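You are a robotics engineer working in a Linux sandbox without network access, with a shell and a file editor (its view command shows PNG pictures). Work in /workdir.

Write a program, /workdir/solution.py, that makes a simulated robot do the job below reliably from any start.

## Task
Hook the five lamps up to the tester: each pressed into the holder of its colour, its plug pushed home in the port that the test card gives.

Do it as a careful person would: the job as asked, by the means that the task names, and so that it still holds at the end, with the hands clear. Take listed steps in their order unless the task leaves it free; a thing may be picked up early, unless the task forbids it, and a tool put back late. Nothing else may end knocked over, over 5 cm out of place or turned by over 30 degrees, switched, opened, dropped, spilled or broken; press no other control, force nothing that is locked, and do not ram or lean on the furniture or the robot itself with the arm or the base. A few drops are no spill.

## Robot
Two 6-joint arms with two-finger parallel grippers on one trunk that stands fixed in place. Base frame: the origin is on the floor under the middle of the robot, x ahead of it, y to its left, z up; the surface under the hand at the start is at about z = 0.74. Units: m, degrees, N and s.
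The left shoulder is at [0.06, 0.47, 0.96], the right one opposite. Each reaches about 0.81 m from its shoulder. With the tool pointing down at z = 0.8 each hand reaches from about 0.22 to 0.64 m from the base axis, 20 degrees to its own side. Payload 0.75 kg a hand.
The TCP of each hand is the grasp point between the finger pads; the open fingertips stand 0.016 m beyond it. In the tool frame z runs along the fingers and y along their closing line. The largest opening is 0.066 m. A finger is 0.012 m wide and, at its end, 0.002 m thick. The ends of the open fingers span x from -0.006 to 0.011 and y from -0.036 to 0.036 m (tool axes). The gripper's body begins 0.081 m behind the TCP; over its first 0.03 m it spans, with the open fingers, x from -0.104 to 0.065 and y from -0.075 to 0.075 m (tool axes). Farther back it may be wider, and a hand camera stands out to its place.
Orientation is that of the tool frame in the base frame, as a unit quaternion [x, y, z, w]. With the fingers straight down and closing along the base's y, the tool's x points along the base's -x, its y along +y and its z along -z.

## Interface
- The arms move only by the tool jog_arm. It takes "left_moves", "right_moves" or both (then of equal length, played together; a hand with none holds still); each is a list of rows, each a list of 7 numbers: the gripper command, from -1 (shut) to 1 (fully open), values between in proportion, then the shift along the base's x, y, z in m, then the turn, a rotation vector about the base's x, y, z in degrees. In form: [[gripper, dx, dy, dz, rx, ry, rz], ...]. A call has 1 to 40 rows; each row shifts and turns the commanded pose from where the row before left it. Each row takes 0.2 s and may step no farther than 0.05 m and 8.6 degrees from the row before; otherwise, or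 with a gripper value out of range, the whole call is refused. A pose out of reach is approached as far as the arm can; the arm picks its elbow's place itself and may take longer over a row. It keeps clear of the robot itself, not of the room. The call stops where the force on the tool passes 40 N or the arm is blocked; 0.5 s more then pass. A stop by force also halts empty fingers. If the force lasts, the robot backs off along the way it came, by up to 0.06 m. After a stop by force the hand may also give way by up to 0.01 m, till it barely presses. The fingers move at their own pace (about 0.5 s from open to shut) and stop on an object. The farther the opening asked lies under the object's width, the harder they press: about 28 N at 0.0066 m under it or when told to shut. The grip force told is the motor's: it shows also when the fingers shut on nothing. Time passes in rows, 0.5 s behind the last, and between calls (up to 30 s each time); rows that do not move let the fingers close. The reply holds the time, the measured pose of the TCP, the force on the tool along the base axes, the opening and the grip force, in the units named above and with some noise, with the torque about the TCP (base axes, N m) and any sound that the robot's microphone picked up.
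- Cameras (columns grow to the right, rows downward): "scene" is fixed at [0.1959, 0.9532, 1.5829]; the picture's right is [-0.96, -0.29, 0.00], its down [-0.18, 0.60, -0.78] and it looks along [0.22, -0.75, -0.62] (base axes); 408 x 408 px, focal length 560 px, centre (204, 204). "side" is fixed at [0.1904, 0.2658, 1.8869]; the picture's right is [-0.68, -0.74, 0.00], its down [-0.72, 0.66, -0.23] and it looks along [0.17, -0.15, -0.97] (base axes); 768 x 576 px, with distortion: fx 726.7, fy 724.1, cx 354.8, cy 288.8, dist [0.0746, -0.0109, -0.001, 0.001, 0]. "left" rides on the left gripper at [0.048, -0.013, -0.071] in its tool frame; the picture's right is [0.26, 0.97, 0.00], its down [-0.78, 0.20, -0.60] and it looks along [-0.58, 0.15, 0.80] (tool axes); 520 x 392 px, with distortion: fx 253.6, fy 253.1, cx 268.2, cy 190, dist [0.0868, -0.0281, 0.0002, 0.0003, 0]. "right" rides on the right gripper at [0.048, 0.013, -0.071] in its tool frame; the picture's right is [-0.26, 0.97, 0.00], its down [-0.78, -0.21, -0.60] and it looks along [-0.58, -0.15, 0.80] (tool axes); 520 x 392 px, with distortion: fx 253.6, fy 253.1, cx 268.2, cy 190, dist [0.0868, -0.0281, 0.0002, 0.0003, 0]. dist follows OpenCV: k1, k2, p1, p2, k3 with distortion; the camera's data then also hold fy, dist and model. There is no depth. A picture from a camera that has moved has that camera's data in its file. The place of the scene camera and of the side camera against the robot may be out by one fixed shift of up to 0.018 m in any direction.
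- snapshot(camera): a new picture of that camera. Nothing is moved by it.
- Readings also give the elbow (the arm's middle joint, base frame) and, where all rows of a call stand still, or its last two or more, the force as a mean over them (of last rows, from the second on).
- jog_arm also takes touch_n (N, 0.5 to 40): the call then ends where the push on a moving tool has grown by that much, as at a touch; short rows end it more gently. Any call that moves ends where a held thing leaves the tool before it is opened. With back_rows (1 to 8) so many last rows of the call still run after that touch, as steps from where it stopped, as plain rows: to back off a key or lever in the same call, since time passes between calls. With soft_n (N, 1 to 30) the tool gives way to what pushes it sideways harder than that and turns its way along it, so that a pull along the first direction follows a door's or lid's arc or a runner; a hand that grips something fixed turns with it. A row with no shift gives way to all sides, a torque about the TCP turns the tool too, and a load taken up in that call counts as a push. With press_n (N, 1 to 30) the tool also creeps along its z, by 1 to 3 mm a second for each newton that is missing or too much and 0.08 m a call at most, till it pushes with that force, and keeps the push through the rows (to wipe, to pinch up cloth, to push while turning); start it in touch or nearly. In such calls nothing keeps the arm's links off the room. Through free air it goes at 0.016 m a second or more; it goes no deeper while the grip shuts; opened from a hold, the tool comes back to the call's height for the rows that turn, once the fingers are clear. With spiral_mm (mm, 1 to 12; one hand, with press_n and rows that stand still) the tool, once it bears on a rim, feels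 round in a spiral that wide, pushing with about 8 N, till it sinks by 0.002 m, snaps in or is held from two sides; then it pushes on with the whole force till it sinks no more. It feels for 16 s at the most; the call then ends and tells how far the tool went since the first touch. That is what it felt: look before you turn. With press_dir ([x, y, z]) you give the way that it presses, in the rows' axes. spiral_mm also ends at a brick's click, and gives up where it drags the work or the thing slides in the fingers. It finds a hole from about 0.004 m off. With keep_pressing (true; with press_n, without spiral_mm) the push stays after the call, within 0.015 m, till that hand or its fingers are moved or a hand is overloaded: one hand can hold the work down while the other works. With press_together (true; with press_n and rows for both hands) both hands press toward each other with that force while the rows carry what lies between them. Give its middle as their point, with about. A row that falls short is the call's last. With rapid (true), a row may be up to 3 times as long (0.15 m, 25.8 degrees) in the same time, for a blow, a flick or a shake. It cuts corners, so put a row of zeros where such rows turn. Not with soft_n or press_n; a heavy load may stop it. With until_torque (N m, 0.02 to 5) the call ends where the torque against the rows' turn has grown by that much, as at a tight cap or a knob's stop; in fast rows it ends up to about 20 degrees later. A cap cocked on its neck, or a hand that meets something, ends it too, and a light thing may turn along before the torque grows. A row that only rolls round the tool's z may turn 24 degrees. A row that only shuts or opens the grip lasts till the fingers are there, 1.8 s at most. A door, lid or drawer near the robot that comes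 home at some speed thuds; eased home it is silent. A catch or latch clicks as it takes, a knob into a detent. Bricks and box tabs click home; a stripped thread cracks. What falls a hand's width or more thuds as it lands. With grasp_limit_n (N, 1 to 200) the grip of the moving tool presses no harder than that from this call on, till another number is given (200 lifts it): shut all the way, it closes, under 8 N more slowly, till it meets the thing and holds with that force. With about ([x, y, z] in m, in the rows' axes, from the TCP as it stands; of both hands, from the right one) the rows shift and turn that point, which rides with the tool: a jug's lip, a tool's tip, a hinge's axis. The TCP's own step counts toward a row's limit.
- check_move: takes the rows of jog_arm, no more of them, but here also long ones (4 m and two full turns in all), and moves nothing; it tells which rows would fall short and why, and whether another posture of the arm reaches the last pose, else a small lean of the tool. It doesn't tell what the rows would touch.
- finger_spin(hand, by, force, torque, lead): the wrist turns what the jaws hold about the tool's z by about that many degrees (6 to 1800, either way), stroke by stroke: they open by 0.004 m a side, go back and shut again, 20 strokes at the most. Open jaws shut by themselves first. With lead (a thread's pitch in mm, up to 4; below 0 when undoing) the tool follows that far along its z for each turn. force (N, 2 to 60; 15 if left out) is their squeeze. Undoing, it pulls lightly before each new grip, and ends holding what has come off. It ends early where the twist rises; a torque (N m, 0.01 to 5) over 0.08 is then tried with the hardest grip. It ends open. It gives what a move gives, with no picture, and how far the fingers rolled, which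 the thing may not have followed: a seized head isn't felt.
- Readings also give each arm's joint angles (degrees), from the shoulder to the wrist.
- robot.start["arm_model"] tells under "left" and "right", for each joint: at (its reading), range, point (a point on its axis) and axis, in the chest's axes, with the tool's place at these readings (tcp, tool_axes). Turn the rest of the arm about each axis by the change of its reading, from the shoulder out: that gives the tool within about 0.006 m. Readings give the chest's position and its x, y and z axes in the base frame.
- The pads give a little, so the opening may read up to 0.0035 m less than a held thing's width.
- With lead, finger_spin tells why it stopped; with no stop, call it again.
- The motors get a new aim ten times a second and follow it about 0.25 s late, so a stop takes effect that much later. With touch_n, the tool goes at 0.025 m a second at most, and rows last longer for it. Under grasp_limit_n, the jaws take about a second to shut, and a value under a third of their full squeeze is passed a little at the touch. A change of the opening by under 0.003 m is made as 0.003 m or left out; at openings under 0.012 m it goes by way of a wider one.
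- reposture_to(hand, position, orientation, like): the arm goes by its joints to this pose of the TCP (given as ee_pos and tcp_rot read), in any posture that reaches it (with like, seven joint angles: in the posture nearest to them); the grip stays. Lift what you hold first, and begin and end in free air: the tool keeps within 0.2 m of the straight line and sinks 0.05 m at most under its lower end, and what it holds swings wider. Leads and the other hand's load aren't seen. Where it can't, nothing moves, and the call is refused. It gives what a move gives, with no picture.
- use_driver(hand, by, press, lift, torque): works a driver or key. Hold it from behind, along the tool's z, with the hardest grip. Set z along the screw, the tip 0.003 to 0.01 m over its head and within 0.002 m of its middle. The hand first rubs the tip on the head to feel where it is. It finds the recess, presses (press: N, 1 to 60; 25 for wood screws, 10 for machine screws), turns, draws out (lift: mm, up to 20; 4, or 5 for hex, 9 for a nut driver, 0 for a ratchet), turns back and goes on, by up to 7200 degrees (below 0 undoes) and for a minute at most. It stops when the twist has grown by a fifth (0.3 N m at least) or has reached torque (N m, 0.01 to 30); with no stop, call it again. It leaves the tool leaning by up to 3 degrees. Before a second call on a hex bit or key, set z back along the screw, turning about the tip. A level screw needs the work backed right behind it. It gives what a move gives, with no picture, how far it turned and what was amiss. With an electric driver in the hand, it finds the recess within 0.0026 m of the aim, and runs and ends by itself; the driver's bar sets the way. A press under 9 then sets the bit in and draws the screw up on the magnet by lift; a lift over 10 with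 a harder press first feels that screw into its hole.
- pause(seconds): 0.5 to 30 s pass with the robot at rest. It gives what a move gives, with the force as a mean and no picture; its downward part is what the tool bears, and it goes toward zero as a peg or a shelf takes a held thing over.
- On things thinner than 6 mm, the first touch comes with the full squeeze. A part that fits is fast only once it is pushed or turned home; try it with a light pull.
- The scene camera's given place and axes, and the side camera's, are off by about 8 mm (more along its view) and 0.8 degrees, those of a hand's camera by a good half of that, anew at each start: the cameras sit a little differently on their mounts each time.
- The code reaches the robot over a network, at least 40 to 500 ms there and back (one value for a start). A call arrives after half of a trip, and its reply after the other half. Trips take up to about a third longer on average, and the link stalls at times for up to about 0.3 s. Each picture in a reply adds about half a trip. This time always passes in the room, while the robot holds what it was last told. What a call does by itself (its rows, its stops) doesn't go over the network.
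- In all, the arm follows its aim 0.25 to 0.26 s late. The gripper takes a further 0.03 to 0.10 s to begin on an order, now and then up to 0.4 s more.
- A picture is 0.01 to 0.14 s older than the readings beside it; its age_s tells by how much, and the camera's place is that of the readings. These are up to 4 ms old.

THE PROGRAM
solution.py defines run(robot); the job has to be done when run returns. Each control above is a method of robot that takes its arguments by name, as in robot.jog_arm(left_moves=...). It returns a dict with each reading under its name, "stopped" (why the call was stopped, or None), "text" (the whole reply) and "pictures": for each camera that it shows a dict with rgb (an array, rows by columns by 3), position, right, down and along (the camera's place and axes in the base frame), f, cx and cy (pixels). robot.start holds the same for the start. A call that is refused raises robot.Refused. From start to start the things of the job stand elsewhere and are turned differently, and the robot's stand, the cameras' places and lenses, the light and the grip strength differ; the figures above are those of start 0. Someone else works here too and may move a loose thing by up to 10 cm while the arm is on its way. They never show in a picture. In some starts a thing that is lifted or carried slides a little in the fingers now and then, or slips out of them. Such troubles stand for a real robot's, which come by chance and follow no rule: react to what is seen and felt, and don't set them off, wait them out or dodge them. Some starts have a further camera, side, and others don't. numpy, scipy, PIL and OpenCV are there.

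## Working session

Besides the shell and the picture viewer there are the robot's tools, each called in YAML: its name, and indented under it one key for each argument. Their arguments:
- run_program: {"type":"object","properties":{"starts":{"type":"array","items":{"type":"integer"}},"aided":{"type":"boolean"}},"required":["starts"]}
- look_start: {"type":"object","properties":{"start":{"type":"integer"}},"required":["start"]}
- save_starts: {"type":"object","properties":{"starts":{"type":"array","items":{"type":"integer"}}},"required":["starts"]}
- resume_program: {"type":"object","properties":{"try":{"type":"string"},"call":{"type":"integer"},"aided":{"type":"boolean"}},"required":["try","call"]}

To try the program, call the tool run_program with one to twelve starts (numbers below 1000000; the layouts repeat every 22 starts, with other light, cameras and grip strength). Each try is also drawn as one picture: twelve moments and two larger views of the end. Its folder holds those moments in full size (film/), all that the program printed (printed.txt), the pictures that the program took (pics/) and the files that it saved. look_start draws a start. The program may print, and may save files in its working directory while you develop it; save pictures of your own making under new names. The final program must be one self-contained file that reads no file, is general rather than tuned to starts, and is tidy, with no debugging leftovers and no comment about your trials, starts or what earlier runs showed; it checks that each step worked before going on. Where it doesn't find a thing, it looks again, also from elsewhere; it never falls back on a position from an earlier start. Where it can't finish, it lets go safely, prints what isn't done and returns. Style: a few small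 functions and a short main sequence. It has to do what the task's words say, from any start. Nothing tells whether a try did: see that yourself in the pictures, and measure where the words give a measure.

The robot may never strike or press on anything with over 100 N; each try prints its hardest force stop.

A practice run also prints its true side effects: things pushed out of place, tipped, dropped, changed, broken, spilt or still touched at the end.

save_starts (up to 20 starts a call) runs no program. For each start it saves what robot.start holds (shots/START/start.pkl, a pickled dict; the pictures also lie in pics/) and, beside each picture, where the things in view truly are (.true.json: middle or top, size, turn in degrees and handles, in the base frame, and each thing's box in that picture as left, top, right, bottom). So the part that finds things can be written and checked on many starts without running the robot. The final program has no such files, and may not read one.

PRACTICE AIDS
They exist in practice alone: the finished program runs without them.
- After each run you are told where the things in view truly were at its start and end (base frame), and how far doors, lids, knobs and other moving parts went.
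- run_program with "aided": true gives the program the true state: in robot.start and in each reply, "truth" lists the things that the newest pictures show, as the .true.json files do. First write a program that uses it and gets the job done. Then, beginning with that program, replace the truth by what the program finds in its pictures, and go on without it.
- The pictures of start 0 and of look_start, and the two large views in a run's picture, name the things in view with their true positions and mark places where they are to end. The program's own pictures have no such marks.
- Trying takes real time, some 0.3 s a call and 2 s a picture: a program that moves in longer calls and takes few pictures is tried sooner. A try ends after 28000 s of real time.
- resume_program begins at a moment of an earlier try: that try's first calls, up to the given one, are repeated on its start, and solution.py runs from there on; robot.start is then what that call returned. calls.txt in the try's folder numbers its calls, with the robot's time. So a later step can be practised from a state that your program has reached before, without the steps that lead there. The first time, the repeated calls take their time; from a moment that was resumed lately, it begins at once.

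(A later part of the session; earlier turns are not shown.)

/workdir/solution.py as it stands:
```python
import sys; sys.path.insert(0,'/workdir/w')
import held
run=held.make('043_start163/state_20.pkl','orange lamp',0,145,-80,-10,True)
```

```bash
cd /workdir && cp w/core.py solution.py && rm -rf w_old13 && mkdir w_old13 && cp w/p*.py w/core.py w_old13/ && sed -n 250,420p w/p4_job.py
```

```text
        seat = self.tester @ thing.seat
        M, _ = thing.measure(view, seat, [4, 1.5, 1.5, 4, 4, 4])
        if M is not None:
            thing.pose, thing.proud = M, -(inv(seat) @ M)[0, 3]
            thing.done = thing.snapped and abs(thing.proud) < 0.004
        return M is not None

    def may_lie(self, thing, view, spots, level, reach):
        """Which of some spots at one level the thing can be at."""
        x, y, _ = place(inv(self.tester), spots).T
        ok = (norm(spots - view.eye, axis=1) < 0.4) & (((abs(x) < 0.065) & (abs(y) < 0.14)) == (level > TESTER_TOP))
        lamp = self.lamps[thing.colour]
        if thing is not lamp and lamp.pose is not None:
            ok &= (x < 0.08) & (norm(spots - lamp.pose[:3, 3], axis=1) < LEAD + 0.05)
        for other in (lamp, thing):
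            if other.seat is not None or other is not thing and other.pose is not None:
                ok &= norm(np.cross(unit(spots - view.eye), place(other.pose, other.MIDDLE) - view.eye), axis=1) > 1.2 * other.WIDTH
        return ok if thing.pose is None else ok & (norm(spots - thing.pose[:3, 3], axis=1) < reach)

    def sight(self, view, thing, sure, reach=1.0):
        """Looks for a thing in a picture: in its socket, if it has one, or else within reach of where it was."""
        if thing.seat is not None and self.see_seated(view, thing):
            return True
        last, found = thing.pose, []
        guesses = thing.candidates(view, lambda spots, level: self.may_lie(thing, view, spots, level, reach))
        if last is not None:
            unturned = [pose(place(M, thing.MIDDLE), last[:3, :3]) @ pose(-thing.MIDDLE) for M in guesses if upright(M) == upright(last)]
            guesses = [M for M in guesses if not (upright(M) and upright(last))] + [M for M in unturned if upright(M) or reach < 1 and apart(M, last) < 0.04]
        for guess in guesses:
            M, merit = thing.measure(view, guess, [5, 5, 5, 1, 3, 3] if upright(guess) else [4, 4, 5, 4, 4, 8])
            unlikely = isinstance(thing, Lamp) and not (upright(guess) or thing.handled) or thing.seat is not None
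            found.append((merit - 0.2 * unlikely - (0.25 * apart(guess, last) / reach if last is not None else 0), M))
        merit, M = max(found, key=lambda item: item[0], default=(0, None))
        if merit > sure:
            thing.pose, thing.seat, thing.snapped = M, None, False
        return merit > sure

    def see_held(self, view, thing, arm):
        """Measures how the thing sits in the fingers, where it may have slid or tipped. A plug may be held by its edges."""
        fits, roll = [], 45 * (arm.opening > thing.WIDTH + 0.001)
        for angle in (0, -14, 14, -28, 28):
            guess = arm.pose @ arm.held @ thing.swivel('YX', angle, roll)
            M, share = fit(view, thing.model, guess, [3, 1.4, 1.4, 10, 4, 4] if roll else [3, 0.4, 2, 1, 5, 1], 0.42)
            fits.append((M, 0 if M is None else share - abs(angle) / 400))
            if share > 0.7:
                break
        M, _ = max(fits, key=lambda item: item[1])
        if M is None:
            raise Setback(f'the {thing.name} does not show in the fingers')
        slip = inv(arm.pose @ arm.held) @ M
        arm.held = arm.held @ pointing(slip[:3, 3], slip[:3, 0])
        middle, half = thing.box(M)
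        view.hide(place(middle, half * list(itertools.product((-1, 1), repeat=3))))

    def survey(self):
        """Looks over the table until each lamp has shown, and where the plugs lie."""
        x, y, _ = self.tester[:3, 3]
        first = [[x + 0.02, y - 0.27], *([max(x - 0.2, 0.27), y + side] for side in (-0.16, 0, 0.18)), [x + 0.02, y + 0.3]]
        for i, spot in enumerate(first + sorted(AREA, key=lambda spot: norm([spot[0] - x, abs(spot[1] - y) / 2 - 0.14]))):
            if i >= len(first) and all(lamp.pose is not None for lamp in self.lamps.values()):
                break
            view = self.overlook([*spot, TABLE + 0.02], distance=0.22)
            for thing in self.things:
                if thing.pose is None:
                    self.sight(view, thing, 0.95)
        self.racks = np.array([lamp.pose[:2, 3] for lamp in self.lamps.values() if lamp.pose is not None] + [[x, y - 0.15], [x, y + 0.15]])
        self.front = max(min([plug.pose[0, 3] for plug in self.plugs.values() if plug.pose is not None] + [x - 0.18]), 0.245)

    def find(self, thing):
        """Looks for a thing where it should be, then farther and farther away and with less and less demand; tells whether it showed."""
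        lamp = self.lamps[thing.colour]
        expected = self.tester[:2, 3] - [0.2, 0] if thing.pose is None else thing.pose[:2, 3]
        if thing is not lamp and lamp.pose is not None:
            way = expected - lamp.pose[:2, 3]
            expected = lamp.pose[:2, 3] + unit(way) * min(norm(way), LEAD - 0.06)
        for sure, count in ((0.92, 3), (0.8, 9), (0.65, 18)):
            for spot in [expected] + sorted(AREA, key=lambda spot: norm(spot - expected))[:count]:
                view = self.overlook([*spot, TABLE + 0.02])
                self.see_tester(view, 9)
                if self.sight(view, thing, sure):
                    return True
        return False

    # ------------------------------------------------------------ handling

    def approach(self, thing, move):
        """Brings a hand to where it can take the thing, and plans anew on what it sees from there."""
        for attempt in range(5):
            if move.cost > 12:
                raise Setback(f'no hand can get at the {thing.name}')
            arm = self.use(move.arm)
            arm.grip = (thing.WIDTH + (0.016, 0.01, 0.022)[len(thing.failures) % 3] + abs(move.skew) / 5000) / 0.033 - 1
            arm.travel(thing.pose @ move.grip(thing) @ back(0.09))
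            view = arm.look()
            self.see_tester(view, 7)
            if not self.sight(view, thing, 0.55, 0.15):
                raise Setback(f'the {thing.name} is not where it was')
            for lamp in self.lamps.values():
                if lamp is not thing and lamp.seat is None and lamp.pose is not None and apart(lamp.pose, thing.pose) < 0.15:
                    self.sight(view, lamp, 0.85, 0.15)
            if attempt < 3:
                move = self.best_move(thing, thing.pose, move.goal, [arm])
                move = self.plan(thing) if move.cost > 2.5 + 2 * attempt else move
            lookout = thing.pose @ move.grip(thing) @ back(0.09)
            if move.arm is arm and apart(arm.pose, lookout) < 0.045 + 0.01 * attempt and arm.swing_to(lookout) < 35:
                return move
        raise Setback(f'the {thing.name} could not be made out')

    def pick(self, thing, move):
        arm, grip = move.arm, move.grip(thing)
        run_up = arm.run_up((thing.pose @ grip)[:3, 2], 0.014)
        arm.land(thing.pose @ grip @ back(0.033), run_up, 0.006)
        M, _ = thing.locate(arm.look(), thing.pose, [4, 4, 4, 1, 2, 2] if upright(thing.pose) else [4, 4, 4, 2, 2, 5])
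        if M is None:
            raise Setback(f'the {thing.name} does not show from near by')
        thing.pose, thing.handled = M, True
        if arm.land(M @ grip, run_up, 0.0018) > 0.009:
            raise Setback(f'the fingers did not get round the {thing.name}')
        arm.set_opening(0)
        if not thing.WIDTH - 0.004 < arm.opening < thing.WIDEST:
            raise Setback(f'the {thing.name} was not gripped')
        aligned = thing.swivel('Z', move.skew) @ move.pick_roll
        grip = inv(aligned) @ grip
        grip[[0, 2], 3] = (inv(M @ aligned) @ arm.pose)[[0, 2], 3]
        arm.held = inv(grip)

    def lift(self, thing, arm):
        """Draws the thing out of its socket or off the table."""
        arm.jog(split(-0.045 * thing.pose[:3, 0] if upright(thing.pose) or thing.seat is not None else 0.045 * Z, 0.008))
        thing.seat = None

    def lay_out(self, lamp, arm):
        """If a held lamp's plug would end up in a bad place, lifts the lamp till the plug hangs free, sets that
        down in a better one and draws the lead straight, so that the plug lies flat and points away from the holder."""
        plug, home, high = self.plugs[lamp.colour], (self.tester @ lamp.home)[:2, 3], TABLE + LEAD + 0.04

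        def trailing(way, length):
            return pointing([*home + length * unit(way[:2]), TABLE + 0.006], np.r_[unit(way[:2]), 0])

        def above(spot, height):
            return self.perch([*spot[:2], height], -0.04 * X, [arm], 0.2)

        def onward(M):
            return np.mean([min(self.best_move(plug, M @ plug.swivel('Z', yaw), plug.home).cost, 5) for yaw in (-20, 20)])
        if plug.seat is not None:
            return
        places = [trailing((self.tester @ turn('Z', yaw))[:3, 0], length) for yaw in range(108, 253, 8) for length in (TRAIL, 0.26, 0.2)]
        costs = [self.unfit(plug, M) + above(M[:3, 3], high)[0] + 5 * (TRAIL - norm(M[:2, 3] - home)) for M in places]
        cost, M = min(((costs[i] + onward(places[i]), places[i]) for i in np.argsort(costs)[:20]), key=lambda item: item[0])
        if plug.pose is not None and norm(plug.pose[:2, 3] - home) > TRAIL - 0.03:
            plug.pose = trailing(plug.pose[:2, 3] - home, TRAIL)
        if plug.pose is None or self.unfit(plug, plug.pose) + onward(plug.pose) > cost + 0.3:
            halfway = (arm.pose + (M if plug.pose is None else plug.pose))[:3, 3] / 2
            arm.travel(above(halfway, high)[2], 0.03)
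            for drawn, lower in ((0, 0), (0, 0.06), (0.15, 0.11), (0.25, 0.205)):
                arm.travel(above(place(M, -drawn * X), high - lower)[2], 0.03)
            plug.pose = M

    def aim(self, thing, move, distance):
        """The tool's pose that has the pin this far before its socket."""
        return self.tester @ move.goal @ move.put_roll @ poised(thing, distance, move.slant) @ inv(move.arm.held)

    def see_both(self, thing, arm, doubt):
        """Measures the held thing and the tester in one picture; tells whether the tester shows."""
        view = arm.look()
        self.see_held(view, thing, arm)
        return self.see_tester(view, doubt, 0.4)

    def carry(self, thing, move):
        """Carries the thing to a place from which the hand can see all of the tester."""
        arm, attitude = move.arm, (move.goal @ move.put_roll @ thing.grip(move.angle, False))[:3, :3]
```

```bash
cd /workdir && cat w/p3_arm.py; cat w/dev.py
```

```text
# ---------------------------------------------------------------- the arms

class Setback(Exception):
    """A step that did not go as planned."""


def split(step, stride=0.03):
    n = int(max(norm(step[:3]) / stride, np.degrees(norm(step[3:])) / 8.4)) + 1
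    return [step / n] * n


class Arm:
    JOINTS = [0, 1, 3, 4, 5, 6]
    LOW, HIGH = np.array([[-170, -95, 20, -150, 12, -165], [170, 62, 168, 150, 120, 165]])
    PLAY = np.radians([0.9, 2.2, 1.1])                  # how far friction lets a big joint's aim go to and fro without moving it
    GIVE = np.radians([0.5, 0.32, 0.38, 3, 0.65, 3])    # how far each joint gives for one N m

    def __init__(self, robot, side):
        self.robot, self.side = robot, side
        model, chest = robot.start['arm_model'][side], np.array(robot.start['chest position'])
        self.zero = np.radians(model['at'])[self.JOINTS]
        self.points, self.axes = np.array(model['point'])[self.JOINTS] + chest, unit(np.array(model['axis'])[self.JOINTS])
        self.tool = pose(model['tcp'] + chest, Rotation.from_matrix(np.transpose(model['tool_axes'])).as_matrix())
        self.shoulder = self.points[1]
        self.grip, self.held, self.push, self.other = 1.0, None, 0 * X, None
        self.snapped, self.snaps = False, 0
        self.note(robot.start)
        self.mount = inv(self.pose) @ camera_of(robot.start['pictures'][side])
        self.true_mount = None
        self.rest = pose([0.3, 1.1 * self.shoulder[1], 1.0]) @ leaning(0, 0)

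    def note(self, reply):
        def get(name):
            return np.array(reply[f'{self.side}_{name}'])
        self.pose = pose(get('ee_pos'), Rotation.from_quat(get('tcp_rot')).as_matrix())
        self.joints, self.opening = np.radians(get('joint angles'))[self.JOINTS], float(get('opening'))
        self.force, self.elbow, self.time = get('ft_force'), get('elbow'), reply['time']

    def listen(self, reply):
        """Notes a snap, and counts the things that have snapped in less those that have popped out again."""
        heard = str(reply.get('heard'))
        for arm in (self, self.other):
            arm.snapped |= 'snap' in heard
            arm.snaps += heard.count('snap') - heard.count('pop')
        return reply

    def forward(self, q):
        """The tool's pose at these joint angles, and how it moves with each of them."""
        M, axes, points = np.eye(4), [], []
        for axis, point, R in zip(self.axes, self.points, Rotation.from_rotvec(self.axes * (q - self.zero)[:, None]).as_matrix()):
            axes.append(M[:3, :3] @ axis)
            points.append(place(M, point))
            M = M @ pose(point - R @ point, R)
        M = M @ self.tool
        return M, np.r_[np.cross(axes, M[:3, 3] - np.array(points)).T, np.transpose(axes)]

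    def jacobian(self):
        return self.forward(self.joints)[1]

    def solve(self, tools):
        """The joint angles for each of some tool poses, with the elbow up and the wrist bent down."""
        elbow, wrist = self.points[2], self.points[4]
        a, b = norm(elbow - self.shoulder), norm(wrist - elbow)

        def angles(d):
            r = np.clip(norm(d, axis=1), abs(a - b) + 0.001, a + b - 1e-9)
            return np.c_[np.arctan2(d[:, 1], d[:, 0]) * np.sign(self.axes[0, 2]),
                         -np.arcsin(unit(d)[:, 2]) - np.arccos((a * a + r * r - b * b) / (2 * a * r)), -np.arccos((a * a + b * b - r * r) / (2 * a * b))]
        turns = angles((tools @ inv(self.tool) @ np.r_[wrist, 1])[:, :3] - self.shoulder) - angles(wrist[None] - self.shoulder)
        R = Rotation.from_rotvec(turns[:, :1] * self.axes[0]) * Rotation.from_rotvec(turns[:, 1:] @ self.axes[1:3])
        straight, J = self.forward(np.r_[self.zero[:3], 0, 0, 0])
        F = np.c_[J[3:, 3:5], np.cross(J[3:, 3], J[3:, 4])]
        return np.c_[self.zero[:3] + turns, Rotation.from_matrix(F.T @ R.inv().as_matrix() @ tools[:, :3, :3] @ straight[:3, :3].T @ F).as_euler('XYX')]

    def strain(self, tools):
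        """A cost for each tool pose that grows towards the joints' limits and the singular postures; 1 at the edge of what works."""
        q = np.degrees(self.solve(tools))
        beyond = np.minimum(np.maximum(self.LOW - q, q - self.HIGH), 40)
        return (np.exp(beyond / 10) + (np.maximum(beyond, 0) / 4) ** 2).sum(1)

    def stiffness(self, way):
        """How much the force reading grows as the aim shifts this way while the joints stick (N/m)."""
        J = self.jacobian()
        return norm(np.linalg.solve(J.T, np.linalg.solve(J, np.r_[way, 0, 0, 0]) / self.GIVE)[:3])

    def jog(self, steps):
        """Moves the aim by these steps: shifts, or shifts and turns."""
        rows = [[self.grip, *map(float, np.r_[step[:3], np.degrees(step[3:]), np.zeros(6 - len(step))])] for step in steps]
        for first in range(0, len(rows), 40):
            try:
                reply = self.listen(self.robot.jog_arm(**{self.side + '_moves': rows[first:first + 40]}))
            except self.robot.Refused as refusal:
                raise Setback(f'a move of the {self.side} arm was refused') from refusal
            self.note(reply)
            self.other.note(reply)
            if reply['stopped']:
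                self.push = self.other.push = 0 * X
                raise Setback(f'the {self.side} arm was stopped')

    def go(self, target, within=0.01):
        for _ in range(3):
            step = gap(self.pose, target)
            if norm(step[:3]) > within or np.degrees(norm(step[3:])) > 4:
                self.jog(split(step))

    def run_up(self, way, straight):
        """Shifts that take up the play of each big joint in the sense in which it turns along the way, and then go straight along it."""
        turns = inv(self.jacobian())[:3, :3]
        rate = turns @ way
        sweep = np.linalg.solve(turns, np.sign(rate) * np.maximum(self.PLAY - straight * abs(rate), 0.004 * abs(rate)))
        return [share * sweep for share in (0.5, 0.3, 0.2)] + split(straight * way, 0.005)

    def step(self, step, run_up):
        """Makes a step by way of a run-up. After the same run-up the joints' friction leaves the tool the same way off its aim."""
        self.jog(split(step - np.r_[sum(run_up), np.zeros(len(step) - 3)]) + [0 * X] + run_up)

    def land(self, target, run_up, within):
        """Goes to a pose with some precision, or to just above what is in the way. Small turns are left out, because the arm makes them in jumps."""
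        for _ in range(4):
            step = gap(self.pose, target)
            turned = np.degrees(norm(step[3:])) > 1.5
            if turned or norm(step[:3]) > within:
                self.step(step if turned else step[:3], run_up)
            if self.force[2] > 10:
                self.step((self.force[2] - 5) / self.stiffness(Z) * Z, run_up)
                break
        return apart(self.pose, target)

    def swing_to(self, target):
        """The largest turn of a joint between its present angle and that for the target (degrees)."""
        return np.degrees(abs(self.solve(target[None])[0] - self.joints)).max()

    def unwind(self):
        """Bends a wrist that has flipped over back through its straight position, above the things."""
        self.jog(split(max(CLEAR - self.pose[2, 3], 0) * Z))
        path = [self.forward(np.r_[self.joints[:4], bend, self.joints[5]])[0] for bend in np.arange(self.joints[4], 0.6, 0.14)]
        self.jog(list(map(gap, path, path[1:])))

    def travel(self, target, within=0.015):
        """Goes to a pose above the things, turning as even joint motion would, which keeps the wrist from flipping."""
        if self.joints[4] < 0:
            self.unwind()
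        up, over = (pose(max(CLEAR - M[2, 3], 0) * Z) @ M for M in (self.pose, target))
        start, end = self.solve(np.array([up, over]))
        way, swing = over[:3, 3] - up[:3, 3], np.degrees(abs(end - start))
        shares = np.linspace(0, 1, int(max(norm(way) / 0.03, swing.sum() / 14, swing.max() / 8)) + 2)[1:-1]
        path = [self.pose, up, *(pose(up[:3, 3] + t * way, self.forward(start + t * (end - start))[0][:3, :3]) for t in shares), over, target]
        self.jog([row for step in map(gap, path, path[1:]) if step.any() for row in split(step)])
        self.go(target, within)

    def bear(self, push, shift=0 * X, then=()):
        """Pushes straight with this force, by aiming as far beyond the tool as the joints give under it."""
        tool, J = self.forward(self.joints)
        old, new = (gap(tool, self.forward(self.joints + self.GIVE * (force @ J[:3]))[0]) for force in (self.push, push))
        self.push = push
        self.jog([*split(new - old + np.r_[shift, 0, 0, 0], 0.006), *then])

    def boxes(self):
        """The room that the hand and the forearm take up, as boxes."""
        wrist = place(self.pose, -0.2 * Z)
        forearm = pointing((wrist + self.elbow) / 2, unit(wrist - self.elbow)), [norm(wrist - self.elbow) / 2, 0.045, 0.045]
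        return [(self.pose @ pose([0, 0, -0.03]), [0.02, 0.035, 0.045]), (self.pose @ pose([-0.02, 0, -0.11]), [0.09, 0.078, 0.035]),
                (self.pose @ back(0.18), [0.045, 0.045, 0.07]), forearm]

    def set_opening(self, opening):
        grip = float(np.clip(opening / 0.033 - 1, -1, 1))
        if grip != self.grip:
            self.grip = grip
            self.jog([np.zeros(6)])

    def look(self):
        picture = self.listen(self.robot.snapshot(camera=self.side))['pictures'][self.side]
        self.pose = camera_of(picture) @ inv(self.mount)
        if self.true_mount is None:
            self.calibrate(View(picture, camera_of(picture)))
        view = View(picture, self.pose @ (self.mount if self.true_mount is None else self.true_mount))
        for side, hull in itertools.product((-1, 1), FINGER_HULLS):
            view.hide(place(self.pose, (hull + [0, self.opening / 2, 0]) * [1, side, 1]))
        view.expose()
        return view

    def calibrate(self, view):
        """Finds where the camera truly sits on the gripper, from where the fingers show."""
        pivot = pose(self.mount[:3, 3])
        fingers, _ = fit(view, finger_model(self.opening, pivot[:3, 3]), self.pose @ pivot, [5, 5, 5, 0.25, 0.25, 0.25], 0.7)
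        if fingers is not None:
            self.true_mount = pivot @ inv(fingers) @ view.camera
"""dev harness: logs steps, saves looks with overlays and resumable states"""
import sys, os, pickle, time, traceback, builtins
sys.path.insert(0,'/workdir/w')
import core
from core import *
np.set_printoptions(precision=3,suppress=True,linewidth=200)
class Abort(BaseException): pass
MAXSET,MAXCALLS=12,850
class S: sets=0; calls=0; t=0.0; depth=0; n=0; truth={}; view=None; LOG=None; last=None
def say(*a):
    if S.LOG is None: S.LOG=open('log.txt','w')
    print(f'{S.calls:4d} {S.t:5.0f} '+' '*S.depth+' '.join(map(str,a)),file=S.LOG,flush=True)
def mm(g): return '['+' '.join(f'{v:.1f}' for v in np.r_[g[:3]*1000,np.degrees(g[3:])])+']'
def ps(M): return 'None' if M is None else f'({M[0,3]*1000:.0f},{M[1,3]*1000:.0f},{M[2,3]*1000:.0f} h{heading(M[:3,0]):.0f} e{np.degrees(np.arcsin(np.clip(M[2,0],-1,1))):.0f})'
def draw(view,model,M,im,z=1,bad=False):
    E,uv,n,seen=outline(view,model,M); off,st=nearest_edges(view,uv,n,E[:,9:],2)
    for p,s,o,t in zip(uv,seen,off,st):
        if s: cv2.circle(im,tuple(np.clip((p+.5)*z-.5,-99,9999).round().astype(int).tolist()),1,(255,0,255) if bad else (0,255,0) if abs(o)<1.2 and t>5 else (0,0,255),-1)
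class Spy:
    def __init__(s,r): s.r=r; s.start=r.start; s.Refused=r.Refused
    def __getattr__(s,k):
        f=getattr(s.r,k)
        def g(**kw):
            if S.sets>MAXSET or S.calls>MAXCALLS: raise Abort
            try: r=f(**kw)
            except s.Refused as e: say('   > REFUSED',k,str(e)[:400]); raise
            S.calls+=1; S.t=r.get('time',S.t); S.last=r
            if k=='snapshot': S.truth={t['name']:t for t in r.get('truth',[])}; S.pic=r['pictures'][kw['camera']]
            extra=[l for l in r['text'].split('\n') if not l.startswith(('left_','right_','chest','time','left j','right j','stops so far'))] if k!='snapshot' else []
            if extra: say('   >',' | '.join(extra)[:260])
            return r
        return g
def wrap(cls,name,pre=None,post=None):
    f=getattr(cls,name)
    def g(self,*a,**k):
        if pre: say(name,pre(self,*a,**k))
        S.depth+=1
        try: r=f(self,*a,**k)
        except Setback as e:
            if not hasattr(e,'told'): say('!! SETBACK',e,*([S.last['left_opening'],S.last['right_opening']] if 'gripped' in str(e) else [])); e.told=1; S.sets+=1
            raise
        finally: S.depth-=1
        if post:
            t=post(self,r,*a,**k)
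            if t: say(name,'->',t)
        return r
    setattr(cls,name,g)
def flush():
    if S.view is not None: cv2.imwrite(f'looks/{S.n:03d}.jpg',S.view.im,[1,92])
def install():
    os.makedirs('looks',exist_ok=True); core.print=lambda *a:say('PRINT',*a)
    look=Arm.look
    def look2(self):
        flush(); S.n+=1; S.view=None; v=look(self); S.view=v
        v.im=cv2.resize((255*(np.clip(S.pic['rgb']/255.*v.rgb.mean()/S.pic['rgb'].mean(),0,1))**.8).astype(np.uint8)[...,::-1],None,fx=2,fy=2,interpolation=cv2.INTER_CUBIC)
        pickle.dump(dict(pic=S.pic,camera=v.camera,tool=self.pose,opening=self.opening,truth=S.truth,side=self.side),open(f'looks/{S.n:03d}.pkl','wb'))
        say(f'#{S.n} look',self.side,(self.pose[:3,3]*1000).round(),np.degrees(self.joints).round()); return v
    Arm.look=look2
    fit0=core.fit
    def fit2(view,model,guess,sigma,least=0.5):
        M,share=fit0(view,model,guess,sigma,least)
        nm=getattr(getattr(model,'__self__',None),'name',model.__qualname__.split('_')[0])
        say('  fit',nm,f'{share:.2f}',ps(guess) if M is None else ps(M)+' d'+mm(gap(np.eye(4),inv(guess)@M)),'FAIL' if M is None else '')
        if hasattr(view,'im'): draw(view,model,guess if M is None else M,view.im,2,M is None)
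        S.fits=getattr(S,'fits',[]); S.fits.append((S.n,nm,guess,sigma,M,share))
        return M,share
    core.fit=fit2
    mv=lambda m:f'{m.arm.side} cost {m.cost:.2f} angle {m.angle} skew {getattr(m,"skew",0)} rolls {np.degrees(np.arctan2(m.pick_roll[2,1],m.pick_roll[1,1])):.0f},{np.degrees(np.arctan2(m.put_roll[2,1],m.put_roll[1,1])):.0f} goal {ps(m.goal)}'
    def state(job,thing):
        if thing.done: return '(done) '+thing.name
        robots=[a.robot for a in job.arms]
        for a in job.arms: a.robot=None
        pickle.dump(job,open(f'state_{S.calls}.pkl','wb'))
        for a,r in zip(job.arms,robots): a.robot=r
        S.name=thing.name; return '=========== '+thing.name
    def tr(thing):
        t=S.truth.get(thing.colour+(' plate lamp' if isinstance(thing,Lamp) else ' lamp plug')); T=S.truth.get('lamp tester')
        if not t: return ''
        s=f" true {t['centre']} tilt {t.get('tilt')}"
        if T: s+=f" rel {(place(inv(pose(T['centre'])@turn('Z',(T['yaw']+180)%180-90)),t['centre'])*1000).round()}"
        return s
    wrap(Job,'mount',state)
    wrap(Job,'find_tester',lambda j,*a:'',lambda j,r,*a:ps(j.tester)+str(j.colours))
    wrap(Job,'read_card',lambda j:'',lambda j,r:str({k:int(v) for k,v in r.items()}))
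    wrap(Job,'survey',lambda j:'',lambda j,r:' '.join(t.name[0]+t.name[-4]+ps(t.pose) for t in j.things))
    wrap(Job,'order',None,lambda j,r,*a:str(r))
    wrap(Job,'find',lambda j,t:t.name,lambda j,r,t:(ps(t.pose) if r else 'NOT FOUND')+tr(t))
    wrap(Job,'plan',None,lambda j,r,*a:mv(r))
    wrap(Job,'approach',None,lambda j,r,*a:mv(r))
    def pk(j,r,t,m): S.held=m.arm.held; return f'opening {m.arm.opening} off {mm(gap(t.grip(m.angle,not upright(t.pose)),inv(m.arm.held)))}'
    wrap(Job,'pick',None,pk)
    wrap(Job,'see_held',None,lambda j,r,v,t,a:mm(gap(np.eye(4),inv(S.held)@a.held)))
    wrap(Job,'see_seated',None,lambda j,r,v,t:f'{t.name} {r and mm(gap(np.eye(4),inv(j.tester@t.seat)@t.pose))} {tr(t)}')
    wrap(Job,'check',lambda j:'',lambda j,r:str([t.name for t in j.things if not t.done]))
    wrap(Job,'recover',lambda j,*a:''); wrap(Job,'set_down',lambda j,*a:'',lambda j,r,t,*a:ps(t.pose))
    land0,step0=Arm.land,Arm.step
    def land(a,M,ru,w):
        tr=[f'({gap(a.pose,M)[2]*1000:.1f} {a.force[2]:.0f}N)']
        def step(b,*x):
            try: step0(b,*x)
            finally: tr.append(f'({gap(a.pose,M)[2]*1000:.1f} {a.force[2]:.0f}N)')
        Arm.step=step
        try: return land0(a,M,ru,w)
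        finally: Arm.step=step0; say(f'land -> off {mm(gap(a.pose,M))} z{M[2,3]*1000:.0f} w{w*1000:.1f} k{a.stiffness(Z)/1000:.1f}',*tr)
    Arm.land=land; wrap(Arm,'unwind',lambda a:np.degrees(a.joints).round(),lambda a,r:str(np.degrees(a.joints).round()))
    k0,h0,b0=Job.poke,Job.press_home,Arm.bear
    f=lambda t:'({:.1f} {:.1f} {:.1f})'.format(*t)
    def poke(job,t,m):
        a=m.arm; K=job.tester@m.goal; t0=tip(t,a,K)*1000; q=np.degrees(a.joints).round(); slip=gap(np.eye(4),inv(S.held)@a.held)
        r=k0(job,t,m); t1=tip(t,a,K)*1000
        S.pokes=getattr(S,'pokes',[]); S.pokes.append((S.calls,S.n,t.name,a.side,t0,t1,r,q))
        say('poke','in' if r else 'MISS',f(t0),f(t1),f'q{q[1]:.0f},{q[2]:.0f} slip {slip[0]*1000:.0f},{np.degrees(slip[4]):.0f}'); return r
    def press(job,t,a):
        K=job.tester@t.home; tr=[tip(t,a,K)*1000]; top=[0]; F=[]
        def bear(b,*x):
            try: b0(b,*x)
            finally:
                if b is a: tr.append(tip(t,a,K)*1000); F.append(norm(a.force)); top[0]=max(top[0],norm(x[0]))
                else: say('brace',x[0][2],'F',b.force,'at',(place(inv(job.tester),b.pose[:3,3])*1000).round(),np.degrees(b.joints).round())
        Arm.bear=bear
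        try: h0(job,t,a)
        finally: Arm.bear=b0
        say('push','SNAP' if a.snapped else 'FAIL',f'{top[0]:.1f}N',' '.join(f'{t[0]:.1f}' for t in tr[:-1]),f(tr[-2]) if len(tr)>1 else '','F',np.round(F[:-1]).astype(int))
    Job.poke,Job.press_home=poke,press
    l0=Job.lay_out
    def lay(j,t,a):
        c=S.calls; l0(j,t,a)
        say('laid' if S.calls>c else 'left',ps(j.plugs[t.colour].pose))
    Job.lay_out=lay
    r0=Job.reconsider
    def rec(j,t,m):
        g,r=m.goal,m.put_roll; r0(j,t,m)
        if g is not m.goal or abs(r-m.put_roll).max()>.01 or m.slant: say('reconsider',mv(m),'slant',m.slant)
    Job.reconsider=rec
    wrap(Job,'line_up'); wrap(Job,'insert'); wrap(Job,'advance')
    wrap(Job,'hold_down',lambda j,a,y:f'{a.side} y {y*1000:.0f}')
def main(robot,body=None):
    install(); t=time.process_time()
    try: (body or core.run)(Spy(robot))
    except Abort: say('ABORT')
    except Exception: say(traceback.format_exc()); print(traceback.format_exc()[-600:])
    flush(); pickle.dump(getattr(S,'fits',[]),open('fits.pkl','wb')); pickle.dump(getattr(S,'pokes',[]),open('pokes.pkl','wb')); say('cpu',round(time.process_time()-t))
def resume(robot,path):
    job=pickle.load(open('/workdir/runs/'+path,'rb')); r=robot.pause(seconds=0.5)
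    for a,b in zip(job.arms,job.arms[::-1]): a.robot=robot; a.note(r); a.other=b
    for t in job.things: t.failures=getattr(t,'failures',[]); t.proud=0
    job.booked=[]
    for a in job.arms: a.snaps=sum(t.done for t in job.things)
    return job
```

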